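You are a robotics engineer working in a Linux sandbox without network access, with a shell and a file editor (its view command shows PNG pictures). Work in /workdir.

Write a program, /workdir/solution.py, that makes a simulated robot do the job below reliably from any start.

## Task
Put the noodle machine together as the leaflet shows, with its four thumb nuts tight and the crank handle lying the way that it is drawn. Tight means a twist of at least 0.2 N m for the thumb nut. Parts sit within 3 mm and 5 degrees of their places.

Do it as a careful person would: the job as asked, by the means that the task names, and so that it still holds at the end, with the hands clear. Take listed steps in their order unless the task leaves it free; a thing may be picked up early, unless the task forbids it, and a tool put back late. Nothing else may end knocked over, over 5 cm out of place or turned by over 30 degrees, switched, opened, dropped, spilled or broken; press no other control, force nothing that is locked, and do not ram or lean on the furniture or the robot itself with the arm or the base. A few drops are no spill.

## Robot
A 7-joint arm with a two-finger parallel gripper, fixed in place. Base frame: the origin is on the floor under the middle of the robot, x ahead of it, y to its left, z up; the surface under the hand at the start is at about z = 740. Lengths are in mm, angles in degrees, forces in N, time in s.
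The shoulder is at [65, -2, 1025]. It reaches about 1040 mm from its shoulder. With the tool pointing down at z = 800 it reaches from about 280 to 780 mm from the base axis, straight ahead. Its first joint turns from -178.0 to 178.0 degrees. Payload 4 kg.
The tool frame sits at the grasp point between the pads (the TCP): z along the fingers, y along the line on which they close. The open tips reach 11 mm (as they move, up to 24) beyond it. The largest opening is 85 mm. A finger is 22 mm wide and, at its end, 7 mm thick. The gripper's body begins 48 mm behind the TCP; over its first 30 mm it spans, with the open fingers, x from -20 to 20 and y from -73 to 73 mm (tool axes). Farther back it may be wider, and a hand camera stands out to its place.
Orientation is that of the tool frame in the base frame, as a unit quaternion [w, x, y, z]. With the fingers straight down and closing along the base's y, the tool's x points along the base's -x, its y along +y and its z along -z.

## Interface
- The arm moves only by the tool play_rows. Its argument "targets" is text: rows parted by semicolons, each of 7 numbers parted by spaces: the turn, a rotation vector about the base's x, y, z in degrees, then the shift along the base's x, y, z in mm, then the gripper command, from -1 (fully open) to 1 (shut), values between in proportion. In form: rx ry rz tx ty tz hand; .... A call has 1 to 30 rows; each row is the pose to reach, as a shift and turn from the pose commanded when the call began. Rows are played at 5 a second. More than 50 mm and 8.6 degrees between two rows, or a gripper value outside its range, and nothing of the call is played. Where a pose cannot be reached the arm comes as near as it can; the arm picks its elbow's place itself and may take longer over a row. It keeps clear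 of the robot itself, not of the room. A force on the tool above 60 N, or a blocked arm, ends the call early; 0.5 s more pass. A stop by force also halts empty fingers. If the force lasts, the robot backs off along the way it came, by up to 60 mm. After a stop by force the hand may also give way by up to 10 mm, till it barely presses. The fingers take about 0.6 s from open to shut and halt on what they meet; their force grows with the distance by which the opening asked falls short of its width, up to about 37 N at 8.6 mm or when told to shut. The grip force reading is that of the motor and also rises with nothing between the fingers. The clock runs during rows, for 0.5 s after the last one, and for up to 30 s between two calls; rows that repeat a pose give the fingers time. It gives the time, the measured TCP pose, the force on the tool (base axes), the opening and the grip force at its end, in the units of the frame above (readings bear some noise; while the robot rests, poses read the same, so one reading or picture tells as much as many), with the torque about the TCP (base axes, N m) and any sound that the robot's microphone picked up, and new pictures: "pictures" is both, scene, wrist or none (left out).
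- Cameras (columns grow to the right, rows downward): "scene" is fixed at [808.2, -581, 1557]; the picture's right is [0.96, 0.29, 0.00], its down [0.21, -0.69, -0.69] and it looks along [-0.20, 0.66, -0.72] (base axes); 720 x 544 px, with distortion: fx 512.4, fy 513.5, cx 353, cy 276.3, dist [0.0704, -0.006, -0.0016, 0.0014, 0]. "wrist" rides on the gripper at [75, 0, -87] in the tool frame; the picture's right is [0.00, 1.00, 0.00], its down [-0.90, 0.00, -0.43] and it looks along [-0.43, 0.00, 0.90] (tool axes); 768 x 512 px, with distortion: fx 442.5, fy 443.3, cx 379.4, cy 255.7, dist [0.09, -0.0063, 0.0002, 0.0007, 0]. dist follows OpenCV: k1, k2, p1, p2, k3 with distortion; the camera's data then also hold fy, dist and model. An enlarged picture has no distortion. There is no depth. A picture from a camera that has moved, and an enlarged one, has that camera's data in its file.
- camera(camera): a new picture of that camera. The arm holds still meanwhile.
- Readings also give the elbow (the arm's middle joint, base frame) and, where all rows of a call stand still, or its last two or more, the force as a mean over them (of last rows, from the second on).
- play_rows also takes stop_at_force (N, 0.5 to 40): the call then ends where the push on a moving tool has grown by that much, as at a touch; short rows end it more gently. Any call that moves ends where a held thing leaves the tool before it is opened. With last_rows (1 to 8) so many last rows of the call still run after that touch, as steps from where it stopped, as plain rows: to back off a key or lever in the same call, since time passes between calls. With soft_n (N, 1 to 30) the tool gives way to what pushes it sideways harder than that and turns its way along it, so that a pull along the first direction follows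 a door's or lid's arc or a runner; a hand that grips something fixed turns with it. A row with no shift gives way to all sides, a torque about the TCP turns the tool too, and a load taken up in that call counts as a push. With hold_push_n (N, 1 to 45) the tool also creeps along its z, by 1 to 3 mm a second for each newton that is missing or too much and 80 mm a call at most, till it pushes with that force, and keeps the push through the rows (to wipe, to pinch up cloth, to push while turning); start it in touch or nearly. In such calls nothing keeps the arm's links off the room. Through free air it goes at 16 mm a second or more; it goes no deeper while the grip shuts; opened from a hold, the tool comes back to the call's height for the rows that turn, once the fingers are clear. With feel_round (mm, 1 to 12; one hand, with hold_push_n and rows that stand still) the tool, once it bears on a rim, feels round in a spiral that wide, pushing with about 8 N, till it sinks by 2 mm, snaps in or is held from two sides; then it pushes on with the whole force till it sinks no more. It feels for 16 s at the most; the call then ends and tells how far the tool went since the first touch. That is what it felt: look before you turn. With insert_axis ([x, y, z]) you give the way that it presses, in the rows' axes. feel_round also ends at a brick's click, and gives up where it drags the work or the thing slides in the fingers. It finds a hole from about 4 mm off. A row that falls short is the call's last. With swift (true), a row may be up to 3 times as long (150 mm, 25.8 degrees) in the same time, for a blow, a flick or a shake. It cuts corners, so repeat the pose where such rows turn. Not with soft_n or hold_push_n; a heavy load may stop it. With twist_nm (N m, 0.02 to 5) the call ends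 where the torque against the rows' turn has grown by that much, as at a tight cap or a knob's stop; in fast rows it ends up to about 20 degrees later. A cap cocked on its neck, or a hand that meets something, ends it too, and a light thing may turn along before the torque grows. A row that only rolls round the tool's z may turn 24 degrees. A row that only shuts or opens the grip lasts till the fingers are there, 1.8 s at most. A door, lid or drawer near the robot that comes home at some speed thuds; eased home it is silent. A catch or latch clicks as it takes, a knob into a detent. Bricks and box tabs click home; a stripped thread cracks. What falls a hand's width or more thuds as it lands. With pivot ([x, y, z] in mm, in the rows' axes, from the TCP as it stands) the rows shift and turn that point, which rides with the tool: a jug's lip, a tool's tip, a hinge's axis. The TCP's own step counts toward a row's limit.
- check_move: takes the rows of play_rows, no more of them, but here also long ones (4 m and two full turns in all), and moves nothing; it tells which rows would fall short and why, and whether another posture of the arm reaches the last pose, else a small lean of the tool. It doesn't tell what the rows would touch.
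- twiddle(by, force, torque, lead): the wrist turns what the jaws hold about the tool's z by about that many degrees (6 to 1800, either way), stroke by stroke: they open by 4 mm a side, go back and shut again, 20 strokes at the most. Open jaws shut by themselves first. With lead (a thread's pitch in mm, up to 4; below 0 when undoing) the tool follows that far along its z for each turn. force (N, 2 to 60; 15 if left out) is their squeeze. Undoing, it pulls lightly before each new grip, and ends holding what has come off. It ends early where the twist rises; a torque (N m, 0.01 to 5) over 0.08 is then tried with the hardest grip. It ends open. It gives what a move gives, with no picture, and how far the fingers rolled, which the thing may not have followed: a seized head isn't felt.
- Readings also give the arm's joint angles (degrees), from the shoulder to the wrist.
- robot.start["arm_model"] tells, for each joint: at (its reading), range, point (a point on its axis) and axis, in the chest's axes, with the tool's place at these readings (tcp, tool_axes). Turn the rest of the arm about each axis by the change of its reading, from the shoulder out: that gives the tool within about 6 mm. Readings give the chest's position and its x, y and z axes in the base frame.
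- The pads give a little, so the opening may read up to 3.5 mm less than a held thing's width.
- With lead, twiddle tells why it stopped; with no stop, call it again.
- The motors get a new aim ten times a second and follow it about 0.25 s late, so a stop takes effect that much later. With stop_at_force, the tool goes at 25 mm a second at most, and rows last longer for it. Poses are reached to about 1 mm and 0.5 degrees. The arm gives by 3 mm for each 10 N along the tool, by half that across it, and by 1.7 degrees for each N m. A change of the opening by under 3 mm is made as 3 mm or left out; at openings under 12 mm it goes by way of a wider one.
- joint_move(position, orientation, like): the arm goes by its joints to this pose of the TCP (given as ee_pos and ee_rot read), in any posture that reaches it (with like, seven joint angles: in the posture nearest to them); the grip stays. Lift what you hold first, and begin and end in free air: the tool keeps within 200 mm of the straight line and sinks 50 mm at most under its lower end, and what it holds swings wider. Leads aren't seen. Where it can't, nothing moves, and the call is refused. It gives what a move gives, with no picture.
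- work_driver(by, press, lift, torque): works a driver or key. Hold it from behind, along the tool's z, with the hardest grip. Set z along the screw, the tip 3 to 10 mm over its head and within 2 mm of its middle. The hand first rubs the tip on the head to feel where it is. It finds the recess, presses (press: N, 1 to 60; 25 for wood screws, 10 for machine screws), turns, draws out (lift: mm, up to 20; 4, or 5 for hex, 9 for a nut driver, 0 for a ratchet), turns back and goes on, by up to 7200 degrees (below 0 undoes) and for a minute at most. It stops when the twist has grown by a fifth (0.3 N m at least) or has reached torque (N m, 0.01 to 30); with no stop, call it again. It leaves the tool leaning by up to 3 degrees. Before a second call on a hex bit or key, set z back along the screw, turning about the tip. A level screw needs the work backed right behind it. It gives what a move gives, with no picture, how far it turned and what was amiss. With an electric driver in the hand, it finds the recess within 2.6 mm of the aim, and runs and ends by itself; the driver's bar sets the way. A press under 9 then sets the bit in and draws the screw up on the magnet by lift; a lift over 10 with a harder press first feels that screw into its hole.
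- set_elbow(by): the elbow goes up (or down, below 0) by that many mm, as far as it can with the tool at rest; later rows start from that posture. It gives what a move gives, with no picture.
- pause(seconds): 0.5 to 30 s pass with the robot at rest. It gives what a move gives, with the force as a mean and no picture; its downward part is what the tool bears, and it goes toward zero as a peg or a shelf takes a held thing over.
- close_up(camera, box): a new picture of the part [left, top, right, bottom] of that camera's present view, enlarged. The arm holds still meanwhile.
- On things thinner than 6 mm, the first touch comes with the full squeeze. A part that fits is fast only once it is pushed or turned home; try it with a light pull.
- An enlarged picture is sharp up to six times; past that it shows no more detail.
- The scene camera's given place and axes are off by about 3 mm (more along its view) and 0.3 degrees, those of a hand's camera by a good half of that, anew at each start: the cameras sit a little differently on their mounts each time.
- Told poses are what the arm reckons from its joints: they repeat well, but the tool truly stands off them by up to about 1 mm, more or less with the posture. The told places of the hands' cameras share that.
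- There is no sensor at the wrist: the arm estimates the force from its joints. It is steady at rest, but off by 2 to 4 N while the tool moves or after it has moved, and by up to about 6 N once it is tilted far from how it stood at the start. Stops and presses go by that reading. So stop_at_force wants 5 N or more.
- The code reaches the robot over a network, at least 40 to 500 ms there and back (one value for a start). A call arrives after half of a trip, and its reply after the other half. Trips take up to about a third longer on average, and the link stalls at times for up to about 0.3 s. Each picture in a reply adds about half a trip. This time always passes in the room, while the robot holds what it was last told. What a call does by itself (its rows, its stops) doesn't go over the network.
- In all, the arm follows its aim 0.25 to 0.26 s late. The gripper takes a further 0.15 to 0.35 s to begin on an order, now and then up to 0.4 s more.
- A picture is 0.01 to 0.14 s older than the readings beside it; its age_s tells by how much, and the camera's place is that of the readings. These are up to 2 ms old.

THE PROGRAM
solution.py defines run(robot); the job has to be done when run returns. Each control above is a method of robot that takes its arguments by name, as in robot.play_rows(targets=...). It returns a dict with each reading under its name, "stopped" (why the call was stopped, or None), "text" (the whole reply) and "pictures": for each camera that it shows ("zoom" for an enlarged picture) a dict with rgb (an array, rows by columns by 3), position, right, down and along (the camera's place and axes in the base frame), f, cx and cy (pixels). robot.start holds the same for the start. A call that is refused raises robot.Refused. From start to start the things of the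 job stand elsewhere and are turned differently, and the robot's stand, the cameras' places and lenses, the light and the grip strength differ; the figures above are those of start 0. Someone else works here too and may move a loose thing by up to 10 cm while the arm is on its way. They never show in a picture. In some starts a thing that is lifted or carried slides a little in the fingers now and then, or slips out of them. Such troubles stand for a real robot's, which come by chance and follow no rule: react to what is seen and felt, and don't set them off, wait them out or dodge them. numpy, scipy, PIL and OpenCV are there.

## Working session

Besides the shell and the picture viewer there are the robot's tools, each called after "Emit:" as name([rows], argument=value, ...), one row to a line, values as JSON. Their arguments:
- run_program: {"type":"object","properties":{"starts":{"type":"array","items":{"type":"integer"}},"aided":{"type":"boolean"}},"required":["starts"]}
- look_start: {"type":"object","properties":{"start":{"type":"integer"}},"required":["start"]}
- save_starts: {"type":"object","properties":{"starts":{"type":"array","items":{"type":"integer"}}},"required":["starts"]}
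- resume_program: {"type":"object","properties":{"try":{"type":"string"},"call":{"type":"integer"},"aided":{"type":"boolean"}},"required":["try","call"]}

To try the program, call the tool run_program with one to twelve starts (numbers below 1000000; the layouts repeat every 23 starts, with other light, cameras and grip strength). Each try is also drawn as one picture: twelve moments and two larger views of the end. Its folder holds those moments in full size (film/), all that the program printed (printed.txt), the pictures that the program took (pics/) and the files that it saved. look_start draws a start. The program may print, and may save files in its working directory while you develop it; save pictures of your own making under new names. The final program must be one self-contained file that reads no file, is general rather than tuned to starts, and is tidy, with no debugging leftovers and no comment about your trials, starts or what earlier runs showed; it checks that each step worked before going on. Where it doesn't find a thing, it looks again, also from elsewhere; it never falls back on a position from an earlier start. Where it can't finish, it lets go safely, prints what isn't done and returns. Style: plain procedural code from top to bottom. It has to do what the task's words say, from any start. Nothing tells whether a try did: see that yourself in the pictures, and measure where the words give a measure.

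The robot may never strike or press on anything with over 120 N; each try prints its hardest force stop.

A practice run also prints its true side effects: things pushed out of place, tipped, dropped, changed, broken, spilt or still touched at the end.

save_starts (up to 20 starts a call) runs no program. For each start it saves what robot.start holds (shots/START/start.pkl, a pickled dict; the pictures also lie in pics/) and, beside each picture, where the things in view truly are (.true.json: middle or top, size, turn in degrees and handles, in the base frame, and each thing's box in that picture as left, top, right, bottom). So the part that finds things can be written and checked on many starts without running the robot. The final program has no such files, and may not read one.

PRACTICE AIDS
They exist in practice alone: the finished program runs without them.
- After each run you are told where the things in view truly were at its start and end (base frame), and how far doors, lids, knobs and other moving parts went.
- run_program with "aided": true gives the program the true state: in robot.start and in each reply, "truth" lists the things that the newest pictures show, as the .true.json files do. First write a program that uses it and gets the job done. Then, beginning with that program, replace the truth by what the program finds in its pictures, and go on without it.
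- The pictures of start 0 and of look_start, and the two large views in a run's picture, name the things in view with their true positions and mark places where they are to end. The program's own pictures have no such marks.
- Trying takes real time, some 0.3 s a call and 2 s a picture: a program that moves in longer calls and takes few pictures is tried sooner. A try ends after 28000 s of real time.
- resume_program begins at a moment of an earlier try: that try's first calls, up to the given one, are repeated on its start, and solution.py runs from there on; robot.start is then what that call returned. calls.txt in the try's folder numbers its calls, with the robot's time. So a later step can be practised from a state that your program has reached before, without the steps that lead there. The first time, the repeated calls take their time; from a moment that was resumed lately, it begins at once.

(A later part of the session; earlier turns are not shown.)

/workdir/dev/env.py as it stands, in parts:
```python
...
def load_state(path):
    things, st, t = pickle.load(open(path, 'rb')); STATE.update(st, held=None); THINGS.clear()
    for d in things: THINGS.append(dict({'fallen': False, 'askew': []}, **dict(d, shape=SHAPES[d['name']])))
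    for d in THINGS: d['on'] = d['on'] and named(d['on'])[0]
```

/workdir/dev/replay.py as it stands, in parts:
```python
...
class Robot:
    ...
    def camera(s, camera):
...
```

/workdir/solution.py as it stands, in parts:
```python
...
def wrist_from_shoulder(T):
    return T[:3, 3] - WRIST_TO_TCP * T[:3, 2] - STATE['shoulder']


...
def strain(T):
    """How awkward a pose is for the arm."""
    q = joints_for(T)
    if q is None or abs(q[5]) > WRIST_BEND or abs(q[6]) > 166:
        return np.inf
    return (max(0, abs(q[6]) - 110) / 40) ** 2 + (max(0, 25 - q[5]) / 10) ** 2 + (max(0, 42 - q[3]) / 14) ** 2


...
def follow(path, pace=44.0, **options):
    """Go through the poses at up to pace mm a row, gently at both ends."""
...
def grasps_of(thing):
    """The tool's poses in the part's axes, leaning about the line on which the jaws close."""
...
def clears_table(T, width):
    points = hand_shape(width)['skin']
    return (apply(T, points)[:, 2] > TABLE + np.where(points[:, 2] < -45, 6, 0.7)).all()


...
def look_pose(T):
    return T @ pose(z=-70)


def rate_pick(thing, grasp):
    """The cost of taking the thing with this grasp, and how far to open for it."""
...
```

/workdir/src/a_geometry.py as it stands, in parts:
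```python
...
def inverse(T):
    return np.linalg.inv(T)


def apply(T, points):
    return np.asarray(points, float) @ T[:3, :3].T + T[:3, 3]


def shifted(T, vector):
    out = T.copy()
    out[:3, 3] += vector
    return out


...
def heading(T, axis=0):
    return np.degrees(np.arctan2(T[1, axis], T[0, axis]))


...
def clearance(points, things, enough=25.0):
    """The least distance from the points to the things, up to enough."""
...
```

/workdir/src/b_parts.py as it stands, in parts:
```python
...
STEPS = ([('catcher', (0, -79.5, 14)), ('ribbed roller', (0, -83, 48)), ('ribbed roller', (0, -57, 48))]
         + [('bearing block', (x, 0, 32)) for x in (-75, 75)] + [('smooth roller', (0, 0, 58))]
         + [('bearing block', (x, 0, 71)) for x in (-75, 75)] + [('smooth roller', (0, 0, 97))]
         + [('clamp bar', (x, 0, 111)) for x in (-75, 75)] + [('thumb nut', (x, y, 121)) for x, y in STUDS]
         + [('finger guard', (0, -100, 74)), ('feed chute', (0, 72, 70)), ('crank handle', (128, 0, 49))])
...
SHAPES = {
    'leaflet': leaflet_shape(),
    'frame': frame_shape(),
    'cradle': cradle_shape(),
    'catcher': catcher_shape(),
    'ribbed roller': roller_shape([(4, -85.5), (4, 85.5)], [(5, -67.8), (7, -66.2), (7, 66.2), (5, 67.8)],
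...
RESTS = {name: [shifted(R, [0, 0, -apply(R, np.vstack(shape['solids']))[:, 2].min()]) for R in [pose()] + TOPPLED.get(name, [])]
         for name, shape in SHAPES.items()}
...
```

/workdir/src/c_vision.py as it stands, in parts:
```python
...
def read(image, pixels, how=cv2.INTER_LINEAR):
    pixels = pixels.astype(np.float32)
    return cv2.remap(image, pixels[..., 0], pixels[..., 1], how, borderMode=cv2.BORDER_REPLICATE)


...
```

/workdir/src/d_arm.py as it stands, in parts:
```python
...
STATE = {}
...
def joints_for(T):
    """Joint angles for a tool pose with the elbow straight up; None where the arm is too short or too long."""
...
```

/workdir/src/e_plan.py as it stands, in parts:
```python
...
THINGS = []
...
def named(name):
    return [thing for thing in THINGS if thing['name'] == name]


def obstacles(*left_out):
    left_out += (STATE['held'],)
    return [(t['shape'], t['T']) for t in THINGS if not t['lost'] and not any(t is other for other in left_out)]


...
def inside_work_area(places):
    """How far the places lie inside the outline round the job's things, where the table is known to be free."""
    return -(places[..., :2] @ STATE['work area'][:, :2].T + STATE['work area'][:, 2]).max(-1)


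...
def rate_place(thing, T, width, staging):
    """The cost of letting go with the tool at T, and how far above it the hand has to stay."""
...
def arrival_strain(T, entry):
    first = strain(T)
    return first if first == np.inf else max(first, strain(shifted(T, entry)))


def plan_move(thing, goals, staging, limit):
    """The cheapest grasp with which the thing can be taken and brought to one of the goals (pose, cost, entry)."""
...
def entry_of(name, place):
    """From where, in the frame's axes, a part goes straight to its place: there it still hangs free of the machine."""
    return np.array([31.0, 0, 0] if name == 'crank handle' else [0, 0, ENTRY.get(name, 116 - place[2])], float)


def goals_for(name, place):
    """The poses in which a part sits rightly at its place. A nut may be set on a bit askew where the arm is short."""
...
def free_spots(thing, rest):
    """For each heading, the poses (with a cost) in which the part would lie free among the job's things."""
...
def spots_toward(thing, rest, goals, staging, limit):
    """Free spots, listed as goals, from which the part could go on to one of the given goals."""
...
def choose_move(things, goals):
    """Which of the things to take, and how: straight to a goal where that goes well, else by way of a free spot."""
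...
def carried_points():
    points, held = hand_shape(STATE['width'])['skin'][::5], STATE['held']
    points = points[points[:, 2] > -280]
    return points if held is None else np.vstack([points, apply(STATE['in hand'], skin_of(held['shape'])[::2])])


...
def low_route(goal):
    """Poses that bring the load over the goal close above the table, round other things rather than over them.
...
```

```bash
cd /workdir && cat > /tmp/p1.py <<'E'
exec(open('/workdir/dev/env.py').read())
import pickle
load_state('/tmp/rp/030_start124/state13.pkl')
nut = min((t for t in named('thumb nut') if t['on'] is None), key=lambda t: np.linalg.norm(t['T'][:2,3]-[573,455]))
place = STEPS[13][1]
thing, plan = choose_move([t for t in named('thumb nut') if t['on'] is None], goals_for('thumb nut', place))
tool = thing['T'] @ plan['G']
STATE.update({'tool': tool, 'held': thing, 'in hand': inverse(plan['G']), 'width': 24.5, 'reply': {'joint angles': joints_for(tool)}})
F = named('frame')[0]['T']
goal = F @ shifted(inverse(F) @ plan['goal'], entry_of('thumb nut', place) + [0,0,15]) @ plan['G']
path = low_route(goal)
C = named('cradle')[0]['T']
for T in path:
    q = joints_for(T)
    print(np.round(T[:3,3]), np.round(apply(inverse(C), T[:3,3])), round(heading(T)), np.round(T[:3,2],2), None if q is None else np.round(q), round(clearance(apply(T, carried_points()), obstacles()),1))
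im = np.full((900,900,3),255,np.uint8)
def px(p): return np.c_[(p[:,0]-50)*1.3, 900-(p[:,1]-0)*1.3].astype(np.int32)
for t in THINGS:
    for s in t['shape']['solids']:
        cv2.polylines(im,[cv2.convexHull(px(apply(t['T'],s)))],True,(0,0,0))
for T in path: cv2.circle(im, tuple(px(T[None,:3,3])[0].tolist()), 3, (0,0,255) if T[2,3]<785 else (255,0,0), -1)
cv2.imwrite('/tmp/p1.png', im)
E
python3 /tmp/p1.py
```

```text
[573. 455. 780.] [ 84. 254.  40.] 88 [ 0. -0. -1.] [42. 67.  0. 42.  0. 71. 47.] 20.9
[557. 455. 780.] [ 76. 241.  40.] 88 [ 0. -0. -1.] [42. 65.  0. 46.  0. 69. 46.] 17.2
[542. 450. 780.] [ 72. 225.  40.] 88 [ 0. -0. -1.] [43. 62.  0. 52.  0. 66. 45.] 17.0
[527. 445. 780.] [ 68. 210.  40.] 88 [ 0. -0. -1.] [44. 60.  0. 57.  0. 63. 45.] 17.0
[512. 440. 780.] [ 64. 194.  40.] 88 [ 0. -0. -1.] [44. 58.  0. 62.  0. 60. 44.] 17.0
[497. 440. 780.] [ 56. 182.  40.] 88 [ 0. -0. -1.] [45. 57.  0. 65.  0. 58. 43.] 14.7
[482. 440. 780.] [ 48. 169.  40.] 88 [ 0. -0. -1.] [46. 56.  0. 68.  0. 57. 42.] 13.6
[467. 440. 780.] [ 40. 156.  40.] 88 [ 0. -0. -1.] [47. 54.  0. 71.  0. 55. 41.] 16.7
[452. 440. 780.] [ 32. 144.  40.] 88 [ 0. -0. -1.] [48. 53.  0. 73.  0. 53. 40.] 23.5
[437. 435. 780.] [ 28. 128.  40.] 88 [ 0. -0. -1.] [49. 52.  0. 77.  0. 51. 39.] 21.8
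[422. 425. 784.] [ 29. 110.  44.] 88 [ 0. -0. -1.] [50. 49.  0. 81.  0. 49. 39.] 15.9
[407. 410. 802.] [34. 90. 62.] 88 [ 0. -0. -1.] [50. 46.  0. 86.  0. 49. 39.] 16.6
[397. 395. 806.] [41. 73. 66.] 88 [ 0. -0. -1.] [50. 43.  0. 90.  0. 47. 39.] 15.9
[392. 380. 806.] [51. 61. 66.] 88 [ 0. -0. -1.] [49. 42.  0. 93.  0. 45. 39.] 12.0
[392. 365. 806.] [64. 53. 66.] 88 [ 0. -0. -1.] [48. 41.  0. 95.  0. 44. 41.] 12.0
[392. 350. 806.] [77. 45. 66.] 88 [ 0. -0. -1.] [47. 40.  0. 98.  0. 42. 42.] 12.0
[392. 335. 806.] [89. 37. 66.] 88 [ 0. -0. -1.] [ 45.  39.   0. 100.   0.  41.  43.] 12.0
[392. 320. 806.] [102.  29.  66.] 88 [ 0. -0. -1.] [ 44.  38.   0. 102.   0.  40.  44.] 14.3
[392. 305. 806.] [115.  21.  66.] 88 [ 0. -0. -1.] [ 43.  37.   0. 104.   0.  39.  46.] 16.5
[387. 290. 792.] [125.   9.  52.] 85 [-0. -0. -1.] [ 42.  38.   0. 107.   0.  35.  44.] 18.4
[377. 275. 780.] [132.  -8.  40.] 80 [-0. -0. -1.] [ 41.  38.   0. 111.  -0.  31.  39.] 14.0
[367. 260. 780.] [139. -24.  40.] 74 [-0.  0. -1.] [ 40.  36.   0. 115.  -0.  29.  34.] 10.3
[362. 245. 780.] [150. -36.  40.] 71 [-0.  0. -1.] [ 39.  35.   0. 117.  -0.  28.  32.] 12.2
[367. 230. 780.] [165. -40.  40.] 68 [-0.  0. -1.] [ 37.  35.   0. 118.  -0.  27.  31.] 10.5
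[377. 215. 780.] [183. -39.  40.] 65 [-0.  0. -1.] [ 34.  35.   0. 118.  -0.  27.  31.] 15.1
[392. 200. 780.] [204. -35.  40.] 62 [-0.  0. -1.] [ 31.  35.   0. 117.  -0.  27.  31.] 16.2
[407. 185. 780.] [224. -30.  40.] 62 [-0.  0. -1.] [ 28.  36.   0. 116.  -0.  28.  34.] 12.8
[422. 170. 780.] [245. -25.  40.] 62 [-0.  0. -1.] [ 25.  36.   0. 115.  -0.  29.  37.] 12.7
[437. 155. 780.] [266. -21.  40.] 62 [-0.  0. -1.] [ 22.  37.   0. 114.  -0.  30.  40.] 12.8
[452. 140. 780.] [286. -16.  40.] 62 [-0.  0. -1.] [ 20.  37.   0. 112.  -0.  31.  43.] 12.8
[467. 125. 780.] [307. -11.  40.] 62 [-0.  0. -1.] [ 17.  38.   0. 110.  -0.  32.  45.] 16.2
[482. 110. 780.] [328.  -6.  40.] 62 [-0.  0. -1.] [ 15.  39.   0. 108.  -0.  33.  48.] 16.4
[497.  95. 780.] [348.  -2.  40.] 62 [-0.  0. -1.] [ 12.  40.   0. 106.  -0.  34.  50.] 16.4
[512.  80. 780.] [369.   3.  40.] 62 [-0.  0. -1.] [ 10.  41.   0. 103.  -0.  36.  52.] 16.5
[527.  70. 789.] [385.  11.  49.] 62 [-0.  0. -1.] [  9.  41.   0. 100.  -0.  39.  54.] 15.1
[542.  65. 793.] [398.  21.  53.] 62 [-0.  0. -1.] [ 8. 42.  0. 97. -0. 41. 55.] 14.1
[557.  65. 793.] [406.  33.  53.] 62 [-0.  0. -1.] [ 7. 43.  0. 94. -0. 43. 55.] 12.0
[572.  65. 793.] [414.  46.  53.] 62 [-0.  0. -1.] [ 7. 44.  0. 91. -0. 45. 55.] 12.0
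[587.  70. 793.] [417.  61.  53.] 62 [-0.  0. -1.] [ 8. 46.  0. 87. -0. 47. 55.] 12.0
[602.  80. 805.] [417.  79.  65.] 62 [-0.  0. -1.] [ 8. 46.  0. 83. -0. 50. 54.] 22.1
[612.  95. 830.] [409.  96.  90.] 62 [-0.  0. -1.] [10. 46.  0. 79. -0. 55. 53.] 25.0
[617. 110. 855.] [399. 108. 115.] 62 [-0.  0. -1.] [11. 45.  0. 76. -0. 60. 51.] 24.8
[612. 125. 880.] [384. 112. 140.] 59 [-0.  0. -1.] [13. 43.  0. 74. -0. 63. 47.] 19.8
[607. 140. 905.] [369. 116. 165.] 57 [-0.  0. -1.] [14. 41.  0. 73. -0. 66. 42.] 18.5
[602. 155. 913.] [353. 119. 173.] 51 [-0.  0. -1.] [16. 41.  0. 72. -0. 67. 35.] 19.0
[601. 170. 921.] [340. 127. 181.] 48 [-0.  0. -1.] [17. 41.  0. 71. -0. 69. 31.] 20.0
[601. 185. 921.] [327. 135. 181.] 45 [-0.  0. -1.] [19. 41.  0. 69. -0. 69. 26.] 20.0
```

View /tmp/p1.png

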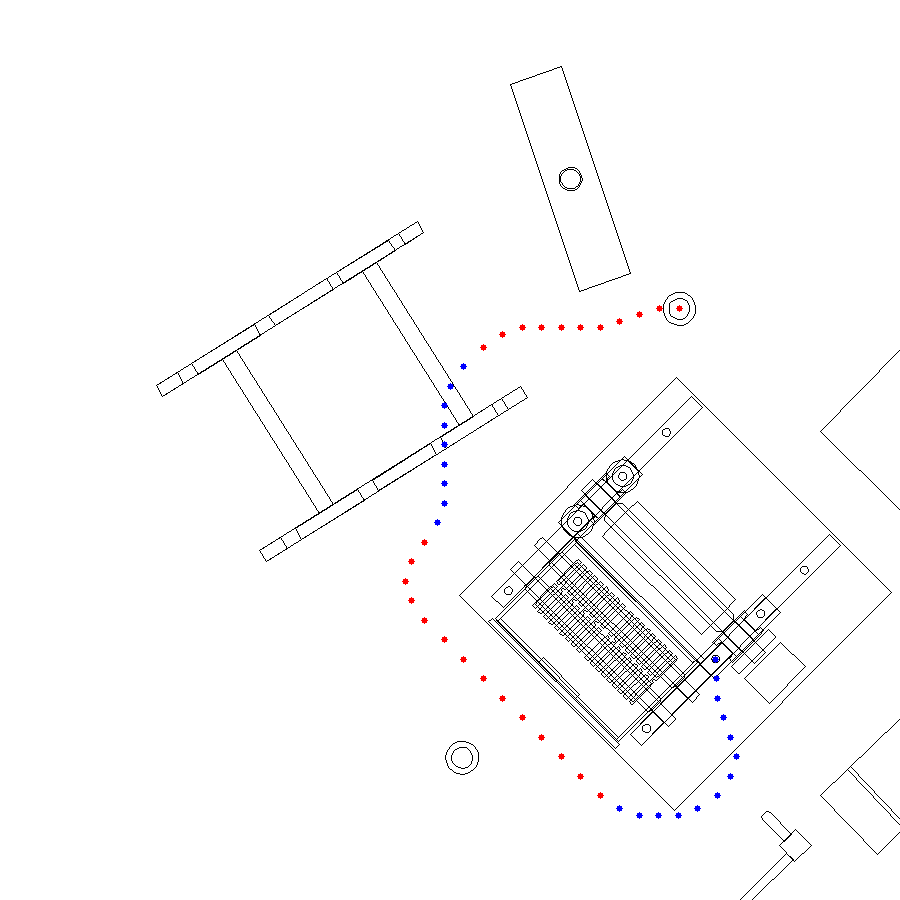

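```bash
cd /workdir && cp solution.py /tmp/final_030.py && cat >> /tmp/p1.py <<'E'
class R:
    def play_rows(s, targets, **o):
        open('/tmp/rows.txt','w').write(targets); raise SystemExit
STATE.update(robot=R(), grip=1.0)
follow(path, 16.0)
E
python3 /tmp/p1.py > /dev/null; python3 - <<'E'
rows = open('/tmp/rows.txt').read()
open('/workdir/solution.py','w').write('''
import numpy as np
ROWS = np.array([r.split() for r in %r.split(';')], float)
def run(robot):
    print(robot.start['ee_pos'], robot.start['grip_width'])
    robot.camera(camera='scene')
    done = np.zeros(7)
    for a, b in ((0, 8), (8, 11), (11, 13), (13, 15), (15, 18), (18, 21), (21, 24)):
        part = ROWS[a:b] - done
        r = robot.play_rows(targets='; '.join(' '.join('%%.3f' %% v for v in row) for row in part), pictures='both')
        done = np.r_[ROWS[b - 1][:6], 0]
        print(b, r['time'], r['ee_pos'], r['force'], r['grip_width'], r['stopped'])
        if r['stopped']: break
''' % rows)
E
cat solution.py | cut -c1-200
```

```text
import numpy as np
ROWS = np.array([r.split() for r in '-0.000 -0.000 -0.000 -0.000 0.000 6.212 1.000; -0.000 -0.000 -0.000 -9.879 0.141 11.862 1.000; -0.000 -0.000 -0.000 -24.947 -2.739 11.862 1.000; -0.000 -0.000 -0.0
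def run(robot):
    print(robot.start['ee_pos'], robot.start['grip_width'])
    robot.camera(camera='scene')
    done = np.zeros(7)
    for a, b in ((0, 8), (8, 11), (11, 13), (13, 15), (15, 18), (18, 21), (21, 24)):
        part = ROWS[a:b] - done
        r = robot.play_rows(targets='; '.join(' '.join('%.3f' % v for v in row) for row in part), pictures='both')
        done = np.r_[ROWS[b - 1][:6], 0]
        print(b, r['time'], r['ee_pos'], r['force'], r['grip_width'], r['stopped'])
        if r['stopped']: break
```

Emit:
resume_program(try="030_start124", call=406)

```text
start 124: the program ran to its end; ended at 1046 s after 2 calls; force stops 0; side effects: none; picture: runs/031_start124/film.png
truly, at the start (base frame, mm): noodle machine frame middle [570.0, 235.0, 806.0], turned -45.0 degrees; bearing block middle [538.0, 41.0, 759.0], turned -78.0 degrees; bearing block middle [563.0, -17.0, 759.0], turned -37.0 degrees; bearing block middle [380.0, 193.0, 759.0], turned 99.0 degrees; bearing block middle [629.0, -107.0, 759.0], turned -35.0 degrees; smooth roller middle [237.0, 338.0, 764.0], turned 33.0 degrees; ribbed roller middle [349.0, 413.0, 762.0], turned -148.0 degrees; clamp bar middle [892.0, 58.0, 745.0], turned -51.0 degrees; smooth roller middle [296.0, 375.0, 764.0], turned 33.0 degrees; ribbed roller middle [396.0, 442.0, 762.0], turned -148.0 degrees; clamp bar middle [739.0, -147.0, 745.0], turned -142.0 degrees; noodle catcher middle [804.0, -45.0, 758.0], turned -14.0 degrees; finger guard middle [491.0, 554.0, 752.0], turned -72.0 degrees; feed chute middle [764.0, 114.0, 752.0], turned 44.0 degrees; crank handle middle [649.0, 8.0, 749.0], turned -45.0 degrees; thumb nut middle [573.0, 454.0, 747.0], turned -94.0 degrees
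truly, at the end (base frame, mm): noodle machine frame middle [570.0, 235.0, 806.0], turned -45.0 degrees; bearing block middle [512.0, 308.0, 830.0], turned -45.0 degrees; bearing block middle [512.0, 308.0, 791.0], turned -45.0 degrees; smooth roller middle [569.0, 252.0, 798.0], turned 46.0 degrees; ribbed roller middle [507.0, 196.0, 788.0], turned 45.0 degrees; clamp bar middle [618.0, 201.0, 856.0], turned -45.0 degrees; smooth roller middle [568.0, 252.0, 837.0], turned 46.0 degrees; ribbed roller middle [525.0, 214.0, 788.0], turned 45.0 degrees; clamp bar middle [513.0, 308.0, 856.0], turned 135.0 degrees; noodle catcher middle [509.0, 199.0, 772.0], turned -45.0 degrees; finger guard middle [491.0, 554.0, 752.0], turned -72.0 degrees; feed chute middle [764.0, 114.0, 752.0], turned 44.0 degrees; crank handle middle [649.0, 8.0, 749.0], turned -45.0 degrees; thumb nut middle [545.0, 447.0, 747.0], turned -58.0 degrees; thumb nut middle [530.0, 325.0, 868.0], turned 55.0 degrees; thumb nut middle [406.0, 109.0, 747.0], turned 1.0 degrees
[572.8, 454.6, 768.2] 25.7
8 1045.5 [521.8, 443.1, 779.5] [-0.8, 0.9, 1.8] 0.0 stopped in row 5: the held thing left the tool; the commanded pose is now the measured one
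```

```bash
cd /workdir && python3 - <<'E'
rows = open('/tmp/rows.txt').read()
open('/workdir/solution.py','w').write('''
import numpy as np
ROWS = %r.split(';')
def run(robot):
    r = robot.play_rows(targets=';'.join(ROWS[:15]), pictures='both')
    print(r['text'])
''' % rows)
E
```

```text
(no output)
```

Emit:
resume_program(try="030_start124", call=406)

```text
start 124: the program ran to its end; ended at 1048 s after 1 calls; force stops 0; side effects: nm nut0 is still touched; picture: runs/032_start124/film.png
truly, at the start (base frame, mm): noodle machine frame middle [570.0, 235.0, 806.0], turned -45.0 degrees; bearing block middle [538.0, 41.0, 759.0], turned -78.0 degrees; bearing block middle [563.0, -17.0, 759.0], turned -37.0 degrees; bearing block middle [380.0, 193.0, 759.0], turned 99.0 degrees; bearing block middle [629.0, -107.0, 759.0], turned -35.0 degrees; smooth roller middle [237.0, 338.0, 764.0], turned 33.0 degrees; ribbed roller middle [349.0, 413.0, 762.0], turned -148.0 degrees; clamp bar middle [892.0, 58.0, 745.0], turned -51.0 degrees; smooth roller middle [296.0, 375.0, 764.0], turned 33.0 degrees; ribbed roller middle [396.0, 442.0, 762.0], turned -148.0 degrees; clamp bar middle [739.0, -147.0, 745.0], turned -142.0 degrees; noodle catcher middle [804.0, -45.0, 758.0], turned -14.0 degrees; finger guard middle [491.0, 554.0, 752.0], turned -72.0 degrees; feed chute middle [764.0, 114.0, 752.0], turned 44.0 degrees; crank handle middle [649.0, 8.0, 749.0], turned -45.0 degrees; thumb nut middle [573.0, 454.0, 747.0], turned -94.0 degrees
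truly, at the end (base frame, mm): noodle machine frame middle [570.0, 235.0, 806.0], turned -45.0 degrees; bearing block middle [512.0, 308.0, 830.0], turned -45.0 degrees; bearing block middle [512.0, 308.0, 791.0], turned -45.0 degrees; smooth roller middle [569.0, 252.0, 798.0], turned 46.0 degrees; ribbed roller middle [507.0, 196.0, 788.0], turned 45.0 degrees; clamp bar middle [618.0, 201.0, 856.0], turned -45.0 degrees; smooth roller middle [568.0, 252.0, 837.0], turned 46.0 degrees; ribbed roller middle [525.0, 214.0, 788.0], turned 45.0 degrees; clamp bar middle [513.0, 308.0, 856.0], turned 135.0 degrees; noodle catcher middle [509.0, 199.0, 772.0], turned -45.0 degrees; finger guard middle [491.0, 554.0, 752.0], turned -72.0 degrees; feed chute middle [764.0, 114.0, 752.0], turned 44.0 degrees; crank handle middle [649.0, 8.0, 749.0], turned -45.0 degrees; thumb nut middle [396.0, 388.0, 776.0], turned -94.0 degrees; thumb nut middle [530.0, 325.0, 868.0], turned 55.0 degrees; thumb nut middle [406.0, 109.0, 747.0], turned 1.0 degrees
time: 1047.5
ee_pos: [394.2, 387.6, 806.6]
ee_rot: [0.0, 0.721, 0.693, 0.003]
force: [-0.9, 0.2, 0.2]
wrist_torque: [0.0, -0.15, 0.1]
grip_width: 11.3
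gripper_force: 42.3
joint angles: [38.1, 44.3, -18.1, 91.1, 17.2, 47.1, 24.6]
elbow: [293.7, 176.1, 1327.0]
joints allow a turn about the tool's z of: [260.0, -180.0]
chest position: [0.2, 0.1, 1025.0]
chest axes: [[1.0, 0.0, 0.0], [0.0, 1.0, 0.0], [0.0, 0.0, 1.0]]
```

```bash
cd /workdir && cp /tmp/final_030.py solution.py && grep -h 'SLIPPED' runs/*/log.txt | cut -c1-120 | sort | uniq | head -60; cat > /tmp/p2.py <<'E'
exec(open('/workdir/dev/env.py').read())
load_state('/tmp/rp/030_start129/state00.pkl')
thing = named('catcher')[0]
print(np.round(thing['T'],2), STATE['shoulder'])
for g in grasps_of(thing):
    T = thing['T'] @ g['G']
    w = np.linalg.norm(wrist_from_shoulder(T))
    if w < 735:
        print(g['width'], round(g['cost'],1), g['direct'], 'wrist', round(w), 'tool z', np.round(T[:3,2],2), 'table', clears_table(T, g['width']), 'strain', round(strain(T),1), round(strain(look_pose(T)),1), rate_pick(thing, g), None if joints_for(T) is None else np.round(joints_for(T)))
E
python3 /tmp/p2.py
```

```text
  SLIPPED 0.0 18.0 [607. 142. 783.] t=1904.2 False
  SLIPPED 0.0 18.0 [623. 206. 781.] t=1778.6 False
  SLIPPED 0.0 19.9 [867.  36. 781.] t=556.5 False
  SLIPPED 0.0 21.6 [ 614. -227.  807.] t=396.5 False
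  SLIPPED 0.0 21.6 [331. 479. 808.] t=462.4 False
  SLIPPED 0.0 21.6 [499. 138. 824.] t=482.7 False
  SLIPPED 0.0 21.6 [607.  60. 806.] t=441.0 False
  SLIPPED 0.0 21.6 [659. 174. 849.] t=478.0 False
  SLIPPED 0.0 21.6 [673.  11. 808.] t=553.0 False
  SLIPPED 0.0 21.7 [450. 172. 819.] t=323.4 False
  SLIPPED 0.0 24.3 [420. 493. 932.]  -120.0]
  SLIPPED 0.0 24.5 [382. 551. 837.] t=221.7 False
  SLIPPED 0.0 24.7 [471. 136. 780.] t=1738.8 False
  SLIPPED 0.0 24.7 [612. 440. 810.] t=1626.1 False
  SLIPPED 0.0 24.8 [ 531. -164.  780.] t=1379.3 False
  SLIPPED 0.0 24.8 [ 533. -170.  791.] t=1461.5 False
  SLIPPED 0.0 24.8 [351. 447. 868.] t=974.0 False
  SLIPPED 0.0 24.8 [410. 490. 797.] t=866.5 False
  SLIPPED 0.0 24.8 [458. 213. 784.] t=1090.1 False
  SLIPPED 0.0 24.9 [371. 217. 944.] st position: [-0.0, -0.1, 1024.7]
  SLIPPED 0.0 25.2 [381. 371. 779.] t=1172.0 False
  SLIPPED 0.0 25.2 [489. -68. 780.] t=1089.9 False
  SLIPPED 0.0 25.2 [694.  64. 798.] t=969.4 False
  SLIPPED 0.0 25.5 [616. 439. 781.] t=1589.7 False
  SLIPPED 0.0 25.6 [672. 104. 781.] t=1035.9 False
  SLIPPED 0.0 25.7 [734.  75. 781.] t=1306.8 False
  SLIPPED 0.0 3.9 [412. 203. 798.] t=1739.7 False
  SLIPPED 0.0 3.9 [884.   0. 791.] t=1457.6 False
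  SLIPPED 0.0 4.0 [613. 376. 843.] t=1527.0 False
  SLIPPED 0.0 4.8 [811.   0. 817.] t=161.1 False
  SLIPPED 0.0 7.9 [480. 207. 807.] 0]
  SLIPPED 1.5 37.6 [206. 365. 814.] , -180.0]
  SLIPPED 13.2 25.5 [513. 223. 780.] t=852.0 False
  SLIPPED 23.2 37.5 [134. 430. 849.] t=402.7 False
  SLIPPED 23.2 37.6 [558. 230. 851.] t=589.2 False
  SLIPPED 25.3 40.0 [613. 140. 833.] t=113.4 False
  SLIPPED 50.4 64.0 [881. -23. 816.] t=2215.6 False
  SLIPPED 58.3 71.9 [433. 293. 783.] t=532.6 False
  SLIPPED 58.3 72.0 [784. -99. 772.] t=647.3 False
  SLIPPED 58.4 72.0 [753.  46. 771.] t=740.5 False
  SLIPPED 58.4 72.1 [ 759. -105.  775.] t=553.5 False
[[  0.25   0.97  -0.   956.91]
 [ -0.97   0.25   0.    42.02]
 [  0.    -0.     1.   740.  ]
 [  0.     0.     0.     1.  ]] [  60.    0. 1025.]
39.4 2.1 True wrist 731 tool z [ 0.39  0.1  -0.91] table True strain inf 0.7 (0.0, 59.4) None
39.4 2.5 True wrist 731 tool z [ 0.39  0.1  -0.91] table True strain inf 0.7 (0.0, 59.4) None
39.4 2.6 True wrist 692 tool z [ 0.51  0.13 -0.85] table True strain 0.0 0.0 (0.0, 59.4) [ -1.  71.   0.  40. -13.  38.  24.]
39.4 3.0 True wrist 692 tool z [ 0.51  0.13 -0.85] table True strain 0.0 0.0 (0.0, 59.4) [ -1.  71.   0.  40. -13.  39.  24.]
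39.4 3.3 True wrist 656 tool z [ 0.62  0.16 -0.77] table True strain 0.1 0.3 (0.0, 59.4) [ -2.  68.   0.  54. -29.  22.  40.]
39.4 3.7 True wrist 656 tool z [ 0.62  0.16 -0.77] table True strain 0.1 0.2 (0.0, 59.4) [ -2.  67.   0.  54. -29.  22.  40.]
39.4 4.0 True wrist 630 tool z [ 0.71  0.18 -0.68] table True strain 1.4 1.3 (0.0, 59.4) [ -3.  67.   0.  63. -70.  13.  81.]
39.4 4.4 True wrist 629 tool z [ 0.71  0.18 -0.68] table True strain 1.4 1.3 (0.0, 59.4) [ -3.  66.   0.  63. -68.  13.  80.]
2.5 5.1 False wrist 696 tool z [ 0.51  0.13 -0.85] table True strain 0.1 0.0 (np.float64(2.1191970356784937), 22.5) [ 5. 73.  0. 38. -9. 38. 15.]
2.5 5.8 False wrist 660 tool z [ 0.62  0.16 -0.77] table True strain 0.3 0.7 (np.float64(2.149358244952123), 22.5) [  4.  69.   0.  53. -20.  20.  27.]
2.5 6.5 False wrist 633 tool z [ 0.71  0.18 -0.68] table True strain 2.7 11.3 (np.float64(2.180491813721975), 22.5) [  4.  68.   0.  62. -66.   9.  73.]
2.5 5.1 False wrist 716 tool z [ 0.51  0.13 -0.85] table True strain 1.2 0.0 (np.float64(2.1191970356787007), 22.5) [ 5. 78.  0. 27. -7. 44. 13.]
2.5 5.8 False wrist 680 tool z [ 0.62  0.16 -0.77] table True strain 0.0 0.3 (np.float64(2.149358244952123), 22.5) [  4.  72.   0.  45. -16.  24.  23.]
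2.5 6.5 False wrist 653 tool z [ 0.71  0.18 -0.68] table True strain 2.1 2.7 (np.float64(2.180491813721975), 22.5) [  4.  71.   0.  55. -46.  11.  53.]
2.5 5.8 False wrist 700 tool z [ 0.62  0.16 -0.77] table True strain 0.2 0.0 (np.float64(2.149358244952123), 22.5) [  5.  76.   0.  36. -13.  29.  19.]
2.5 6.5 False wrist 673 tool z [ 0.71  0.18 -0.68] table True strain 1.2 2.3 (np.float64(2.1804918137217655), 22.5) [  4.  73.   0.  48. -33.  14.  39.]
2.5 5.1 False wrist 730 tool z [ 0.51  0.13 -0.85] table True strain inf 0.1 (np.float64(2.1191970356784937), 22.5) None
2.5 5.8 False wrist 696 tool z [ 0.62  0.16 -0.77] table True strain 0.1 0.0 (np.float64(2.149358244952123), 22.5) [ -7.  75.   0.  38. -26.  31.  39.]
2.5 6.5 False wrist 670 tool z [ 0.71  0.18 -0.68] table True strain 0.2 0.4 (np.float64(2.180491813721975), 22.5) [ -7.  73.   0.  49. -52.  20.  65.]
2.5 5.8 False wrist 715 tool z [ 0.62  0.16 -0.77] table True strain 1.1 0.0 (np.float64(2.149358244952123), 22.5) [ -6.  80.   0.  27. -22.  37.  34.]
2.5 6.5 False wrist 689 tool z [ 0.71  0.18 -0.68] table True strain 0.0 0.3 (np.float64(2.180491813721975), 22.5) [ -7.  76.   0.  41. -43.  23.  55.]
2.5 5.8 False wrist 733 tool z [ 0.62  0.16 -0.77] table True strain inf 0.0 (np.float64(2.149358244952123), 22.5) None
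2.5 6.5 False wrist 708 tool z [ 0.71  0.18 -0.68] table True strain 0.5 0.1 (np.float64(2.1804918137217655), 22.5) [ -6.  80.   0.  32. -34.  27.  46.]
```

Emit:
save_starts(starts=[14,37,60,83,106,129,152,175,198,221,244,267,290,313,336,359,382,405,428,451])

```text
shots/14: start.pkl, pics/000_scene.true.json, pics/000_wrist.true.json
shots/37: start.pkl, pics/000_scene.true.json, pics/000_wrist.true.json
shots/60: start.pkl, pics/000_scene.true.json, pics/000_wrist.true.json
shots/83: start.pkl, pics/000_scene.true.json, pics/000_wrist.true.json
shots/106: start.pkl, pics/000_scene.true.json, pics/000_wrist.true.json
shots/129: start.pkl, pics/000_scene.true.json, pics/000_wrist.true.json
shots/152: start.pkl, pics/000_scene.true.json, pics/000_wrist.true.json
shots/175: start.pkl, pics/000_scene.true.json, pics/000_wrist.true.json
shots/198: start.pkl, pics/000_scene.true.json, pics/000_wrist.true.json
shots/221: start.pkl, pics/000_scene.true.json, pics/000_wrist.true.json
shots/244: start.pkl, pics/000_scene.true.json, pics/000_wrist.true.json
shots/267: start.pkl, pics/000_scene.true.json, pics/000_wrist.true.json
shots/290: start.pkl, pics/000_scene.true.json, pics/000_wrist.true.json
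shots/313: start.pkl, pics/000_scene.true.json, pics/000_wrist.true.json
shots/336: start.pkl, pics/000_scene.true.json, pics/000_wrist.true.json
shots/359: start.pkl, pics/000_scene.true.json, pics/000_wrist.true.json
shots/382: start.pkl, pics/000_scene.true.json, pics/000_wrist.true.json
shots/405: start.pkl, pics/000_scene.true.json, pics/000_wrist.true.json
shots/428: start.pkl, pics/000_scene.true.json, pics/000_wrist.true.json
shots/451: start.pkl, pics/000_scene.true.json, pics/000_wrist.true.json
```

```bash
cd /workdir && cat > /tmp/p3.py <<'E'
exec(open('/workdir/dev/env.py').read())
load_state('/tmp/rp/030_start129/state00.pkl')
thing = named('catcher')[0]
goals = goals_for('catcher', STEPS[0][1])
print('direct', plan_move(thing, goals, False, 16.0))
for g in grasps_of(thing):
    if g['direct'] and g['width'] > 30:
        T = goals[0][0] @ g['G']
        print(round(g['cost'],1), np.round(T[:3,2],2), arrival_strain(T, goals[0][2]), rate_place(thing, T, g['width'], False))
spots = spots_toward(thing, RESTS['catcher'][0], goals, False, 16.0)
print(len(spots), [(np.round(T[:2,3]).tolist(), round(heading(T)), round(c,1)) for T,c,_ in spots])
print([len(s) for s in free_spots(thing, RESTS['catcher'][0])])
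p = plan_move(thing, spots, True, 26.0); print(p)
im = np.full((900,1200,3),255,np.uint8)
def px(p): return np.c_[(p[:,0]-50)*1.1, 900-(p[:,1]+170)*1.1].astype(np.int32)
for t in THINGS:
    for s in t['shape']['solids']:
        cv2.polylines(im,[cv2.convexHull(px(apply(t['T'],s)))],True,(0,0,0))
for T,c,_ in spots: cv2.polylines(im,[cv2.convexHull(px(apply(T,SHAPES['catcher']['solids'][0])))],True,(0,0,255))
g = np.dstack(np.meshgrid(np.arange(50,1100,5.),np.arange(-170,700,5.))).reshape(-1,2)
for p in px(g[abs(inside_work_area(g))<2]): cv2.circle(im, tuple(p.tolist()),1,(255,0,0),-1)
cv2.imwrite('/tmp/p1.png', im)
E
python3 /tmp/p3.py; python3 - <<'E'
import json, numpy as np
for s in [14, 37, 60, 83, 106, 129, 152, 175, 198, 221, 244, 267, 290, 313, 336, 359, 382, 405, 428, 451]:
    th = json.load(open(f'/workdir/shots/{s}/pics/000_scene.true.json'))['things']
    print(s, [(t['name'][-7:], t['middle'][:2], t.get('turn', t.get('turned'))) for t in th if t['name'] in ('noodle machine frame', 'noodle catcher', 'leaflet', 'feed chute')])
print(th[0])
E
```

```text
direct None
1.5 [ 0.  0. -1.] inf (0.0, 0)
1.9 [ 0.  0. -1.] inf (0.0, 0)
1.6 [-0.1  -0.1  -0.99] inf (0.0, 0)
2.0 [-0.1  -0.1  -0.99] inf (0.0, 0)
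1.8 [-0.19 -0.2  -0.96] inf (0.0, 0)
2.2 [-0.19 -0.2  -0.96] inf (0.0, 0)
2.1 [-0.28 -0.3  -0.91] inf (0.0, 0)
2.5 [-0.28 -0.3  -0.91] inf (0.0, 0)
2.6 [-0.36 -0.39 -0.85] inf (0.0, 0)
3.0 [-0.36 -0.39 -0.85] inf (0.0, 0)
3.3 [-0.44 -0.47 -0.77] inf (0.0, 0)
3.7 [-0.44 -0.47 -0.77] inf (0.0, 0)
4.0 [-0.5  -0.53 -0.68] inf (0.0, 0)
4.4 [-0.5  -0.53 -0.68] inf (0.0, 0)
1.5 [ 0.  0. -1.] 0.0 (0.0, 0)
1.9 [ 0.  0. -1.] 0.0 (0.0, 0)
1.6 [ 0.1   0.1  -0.99] 0.0 (0.0, 0)
2.0 [ 0.1   0.1  -0.99] 0.0 (0.0, 0)
1.8 [ 0.19  0.2  -0.96] 0.7073421559177933 (0.0, 0)
2.2 [ 0.19  0.2  -0.96] 0.6090879266503815 (0.0, 0)
2.1 [ 0.28  0.3  -0.91] 3.3750528721966253 (0.0, 0)
2.5 [ 0.28  0.3  -0.91] 3.31822268920184 (0.0, 0)
2.6 [ 0.36  0.39 -0.85] 18.1383094462067 (0.0, 0)
3.0 [ 0.36  0.39 -0.85] 17.624951418985205 (0.0, 0)
3.3 [ 0.44  0.47 -0.77] 35.54183988768349 (0.0, 0)
3.7 [ 0.44  0.47 -0.77] 34.705710817872394 (0.0, 0)
4.0 [ 0.5   0.53 -0.68] 57.584636001820854 (0.0, 0)
4.4 [ 0.5   0.53 -0.68] 56.49916596693256 (0.0, 0)
2 [([864.0, 96.0], 0, np.float64(4.6)), ([864.0, 64.0], -20, np.float64(4.6))]
[11, 10, 14, 12, 14, 12, 14, 10, 10, 12, 12, 12, 12, 13, 13, 14, 11, 11]
NoneTraceback (most recent call last):
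  File "<stdin>", line 4, in <module>
KeyError: 'middle'
```

View /tmp/p1.png

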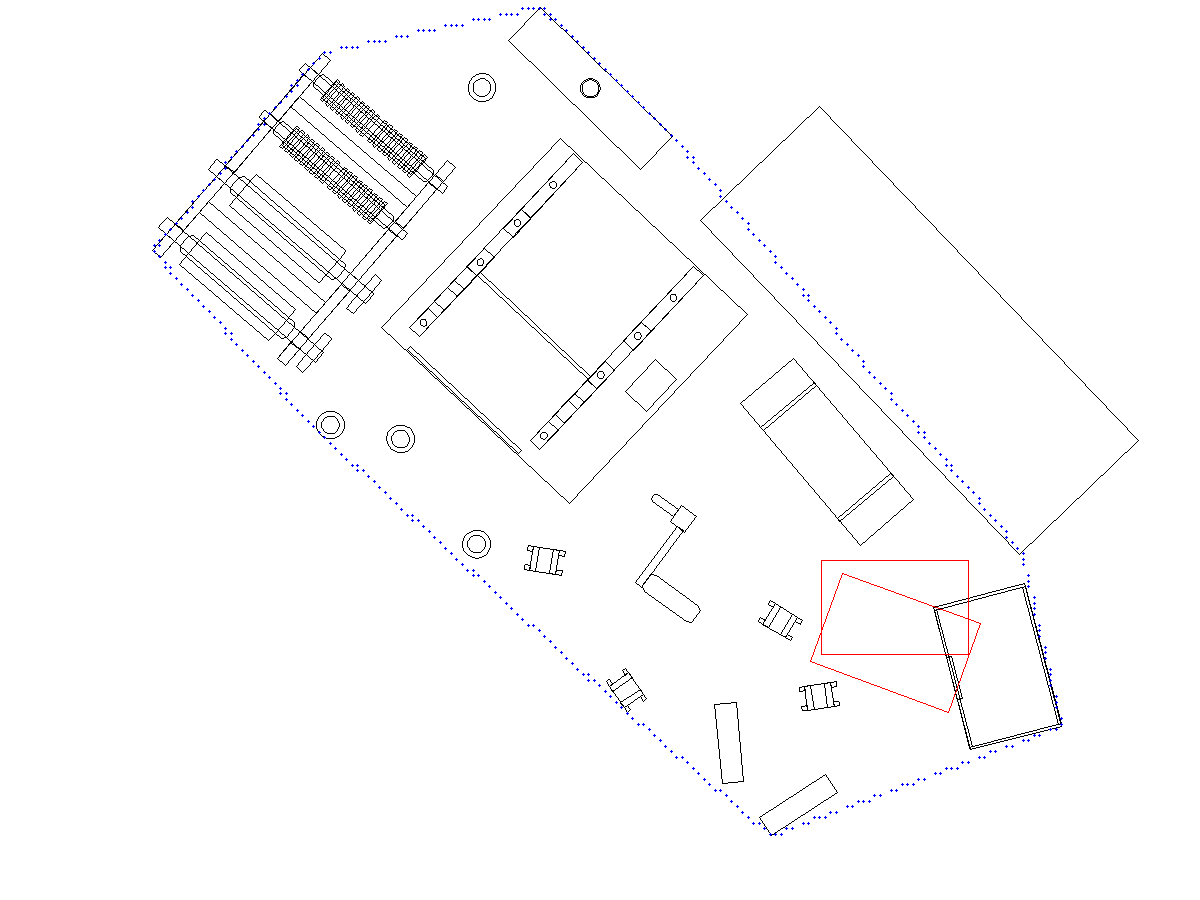

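```bash
cd /workdir && python3 - <<'E'
import json, numpy as np, glob, pickle
th = json.load(open(f'/workdir/shots/14/pics/000_scene.true.json'))['things']
print(th[0])
for s in [14, 37, 60, 83, 106, 129, 152, 175, 198, 221, 244, 267, 290, 313, 336, 359, 382, 405, 428, 451]:
    th = json.load(open(f'/workdir/shots/{s}/pics/000_scene.true.json'))['things']
    print(s, [(t['name'][-7:], [v for k,v in t.items() if k not in ('name','size','box','handles') and not 'box' in k and not 'size' in k]) for t in th if t['name'] in ('noodle machine frame', 'noodle catcher')])
E
ls dev
```

```text
{'name': 'noodle machine frame', 'centre': [563.0, 355.0, 806.0], 'size': [235.0, 238.0, 133.0], 'yaw': -43.0, 'tilt': 0, 'foot_top_z': [740.0, 873.0], 'box': [272, 195, 433, 330]}
14 [('e frame', [[563.0, 355.0, 806.0], -43.0, 0, [740.0, 873.0]]), ('catcher', [[957.0, 38.0, 758.0], -75.0, 0, [740.0, 776.0]])]
37 [('e frame', [[563.0, 355.0, 806.0], -43.0, 0, [740.0, 873.0]]), ('catcher', [[957.0, 38.0, 758.0], -75.0, 0, [740.0, 776.0]])]
60 [('e frame', [[563.0, 355.0, 806.0], -43.0, 0, [740.0, 873.0]]), ('catcher', [[957.0, 38.0, 758.0], -75.0, 0, [740.0, 776.0]])]
83 [('e frame', [[563.0, 355.0, 806.0], -43.0, 0, [740.0, 873.0]]), ('catcher', [[957.0, 38.0, 758.0], -75.0, 0, [740.0, 776.0]])]
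106 [('e frame', [[563.0, 355.0, 806.0], -43.0, 0, [740.0, 873.0]]), ('catcher', [[957.0, 38.0, 758.0], -75.0, 0, [740.0, 776.0]])]
129 [('e frame', [[563.0, 355.0, 806.0], -43.0, 0, [740.0, 873.0]]), ('catcher', [[957.0, 38.0, 758.0], -75.0, 0, [740.0, 776.0]])]
152 [('e frame', [[563.0, 355.0, 806.0], -43.0, 0, [740.0, 873.0]]), ('catcher', [[957.0, 38.0, 758.0], -75.0, 0, [740.0, 776.0]])]
175 [('e frame', [[563.0, 355.0, 806.0], -43.0, 0, [740.0, 873.0]]), ('catcher', [[957.0, 38.0, 758.0], -75.0, 0, [740.0, 776.0]])]
198 [('e frame', [[563.0, 355.0, 806.0], -43.0, 0, [740.0, 873.0]]), ('catcher', [[957.0, 38.0, 758.0], -75.0, 0, [740.0, 776.0]])]
221 [('e frame', [[563.0, 355.0, 806.0], -43.0, 0, [740.0, 873.0]]), ('catcher', [[957.0, 38.0, 758.0], -75.0, 0, [740.0, 776.0]])]
244 [('e frame', [[563.0, 355.0, 806.0], -43.0, 0, [740.0, 873.0]]), ('catcher', [[957.0, 38.0, 758.0], -75.0, 0, [740.0, 776.0]])]
267 [('e frame', [[563.0, 355.0, 806.0], -43.0, 0, [740.0, 873.0]]), ('catcher', [[957.0, 38.0, 758.0], -75.0, 0, [740.0, 776.0]])]
290 [('e frame', [[563.0, 355.0, 806.0], -43.0, 0, [740.0, 873.0]]), ('catcher', [[957.0, 38.0, 758.0], -75.0, 0, [740.0, 776.0]])]
313 [('e frame', [[563.0, 355.0, 806.0], -43.0, 0, [740.0, 873.0]]), ('catcher', [[957.0, 38.0, 758.0], -75.0, 0, [740.0, 776.0]])]
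336 [('e frame', [[563.0, 355.0, 806.0], -43.0, 0, [740.0, 873.0]]), ('catcher', [[957.0, 38.0, 758.0], -75.0, 0, [740.0, 776.0]])]
359 [('e frame', [[563.0, 355.0, 806.0], -43.0, 0, [740.0, 873.0]]), ('catcher', [[957.0, 38.0, 758.0], -75.0, 0, [740.0, 776.0]])]
382 [('e frame', [[563.0, 355.0, 806.0], -43.0, 0, [740.0, 873.0]]), ('catcher', [[957.0, 38.0, 758.0], -75.0, 0, [740.0, 776.0]])]
405 [('e frame', [[563.0, 355.0, 806.0], -43.0, 0, [740.0, 873.0]]), ('catcher', [[957.0, 38.0, 758.0], -75.0, 0, [740.0, 776.0]])]
428 [('e frame', [[563.0, 355.0, 806.0], -43.0, 0, [740.0, 873.0]]), ('catcher', [[957.0, 38.0, 758.0], -75.0, 0, [740.0, 776.0]])]
451 [('e frame', [[563.0, 355.0, 806.0], -43.0, 0, [740.0, 873.0]]), ('catcher', [[957.0, 38.0, 758.0], -75.0, 0, [740.0, 776.0]])]
build.sh
bundle.py
ed.py
env.py
final.py
fit_frame.py
fit_parts.py
header.txt
held.py
kin.py
lg.sh
lib0.py
mkresume.py
mock.py
mont.py
replay.py
t6.py
t7.py
t_frame.py
t_heap.py
tools.py
top.py
worlds.pkl
wrap.py
x_crank.py
x_drops.py
x_survey.py
```

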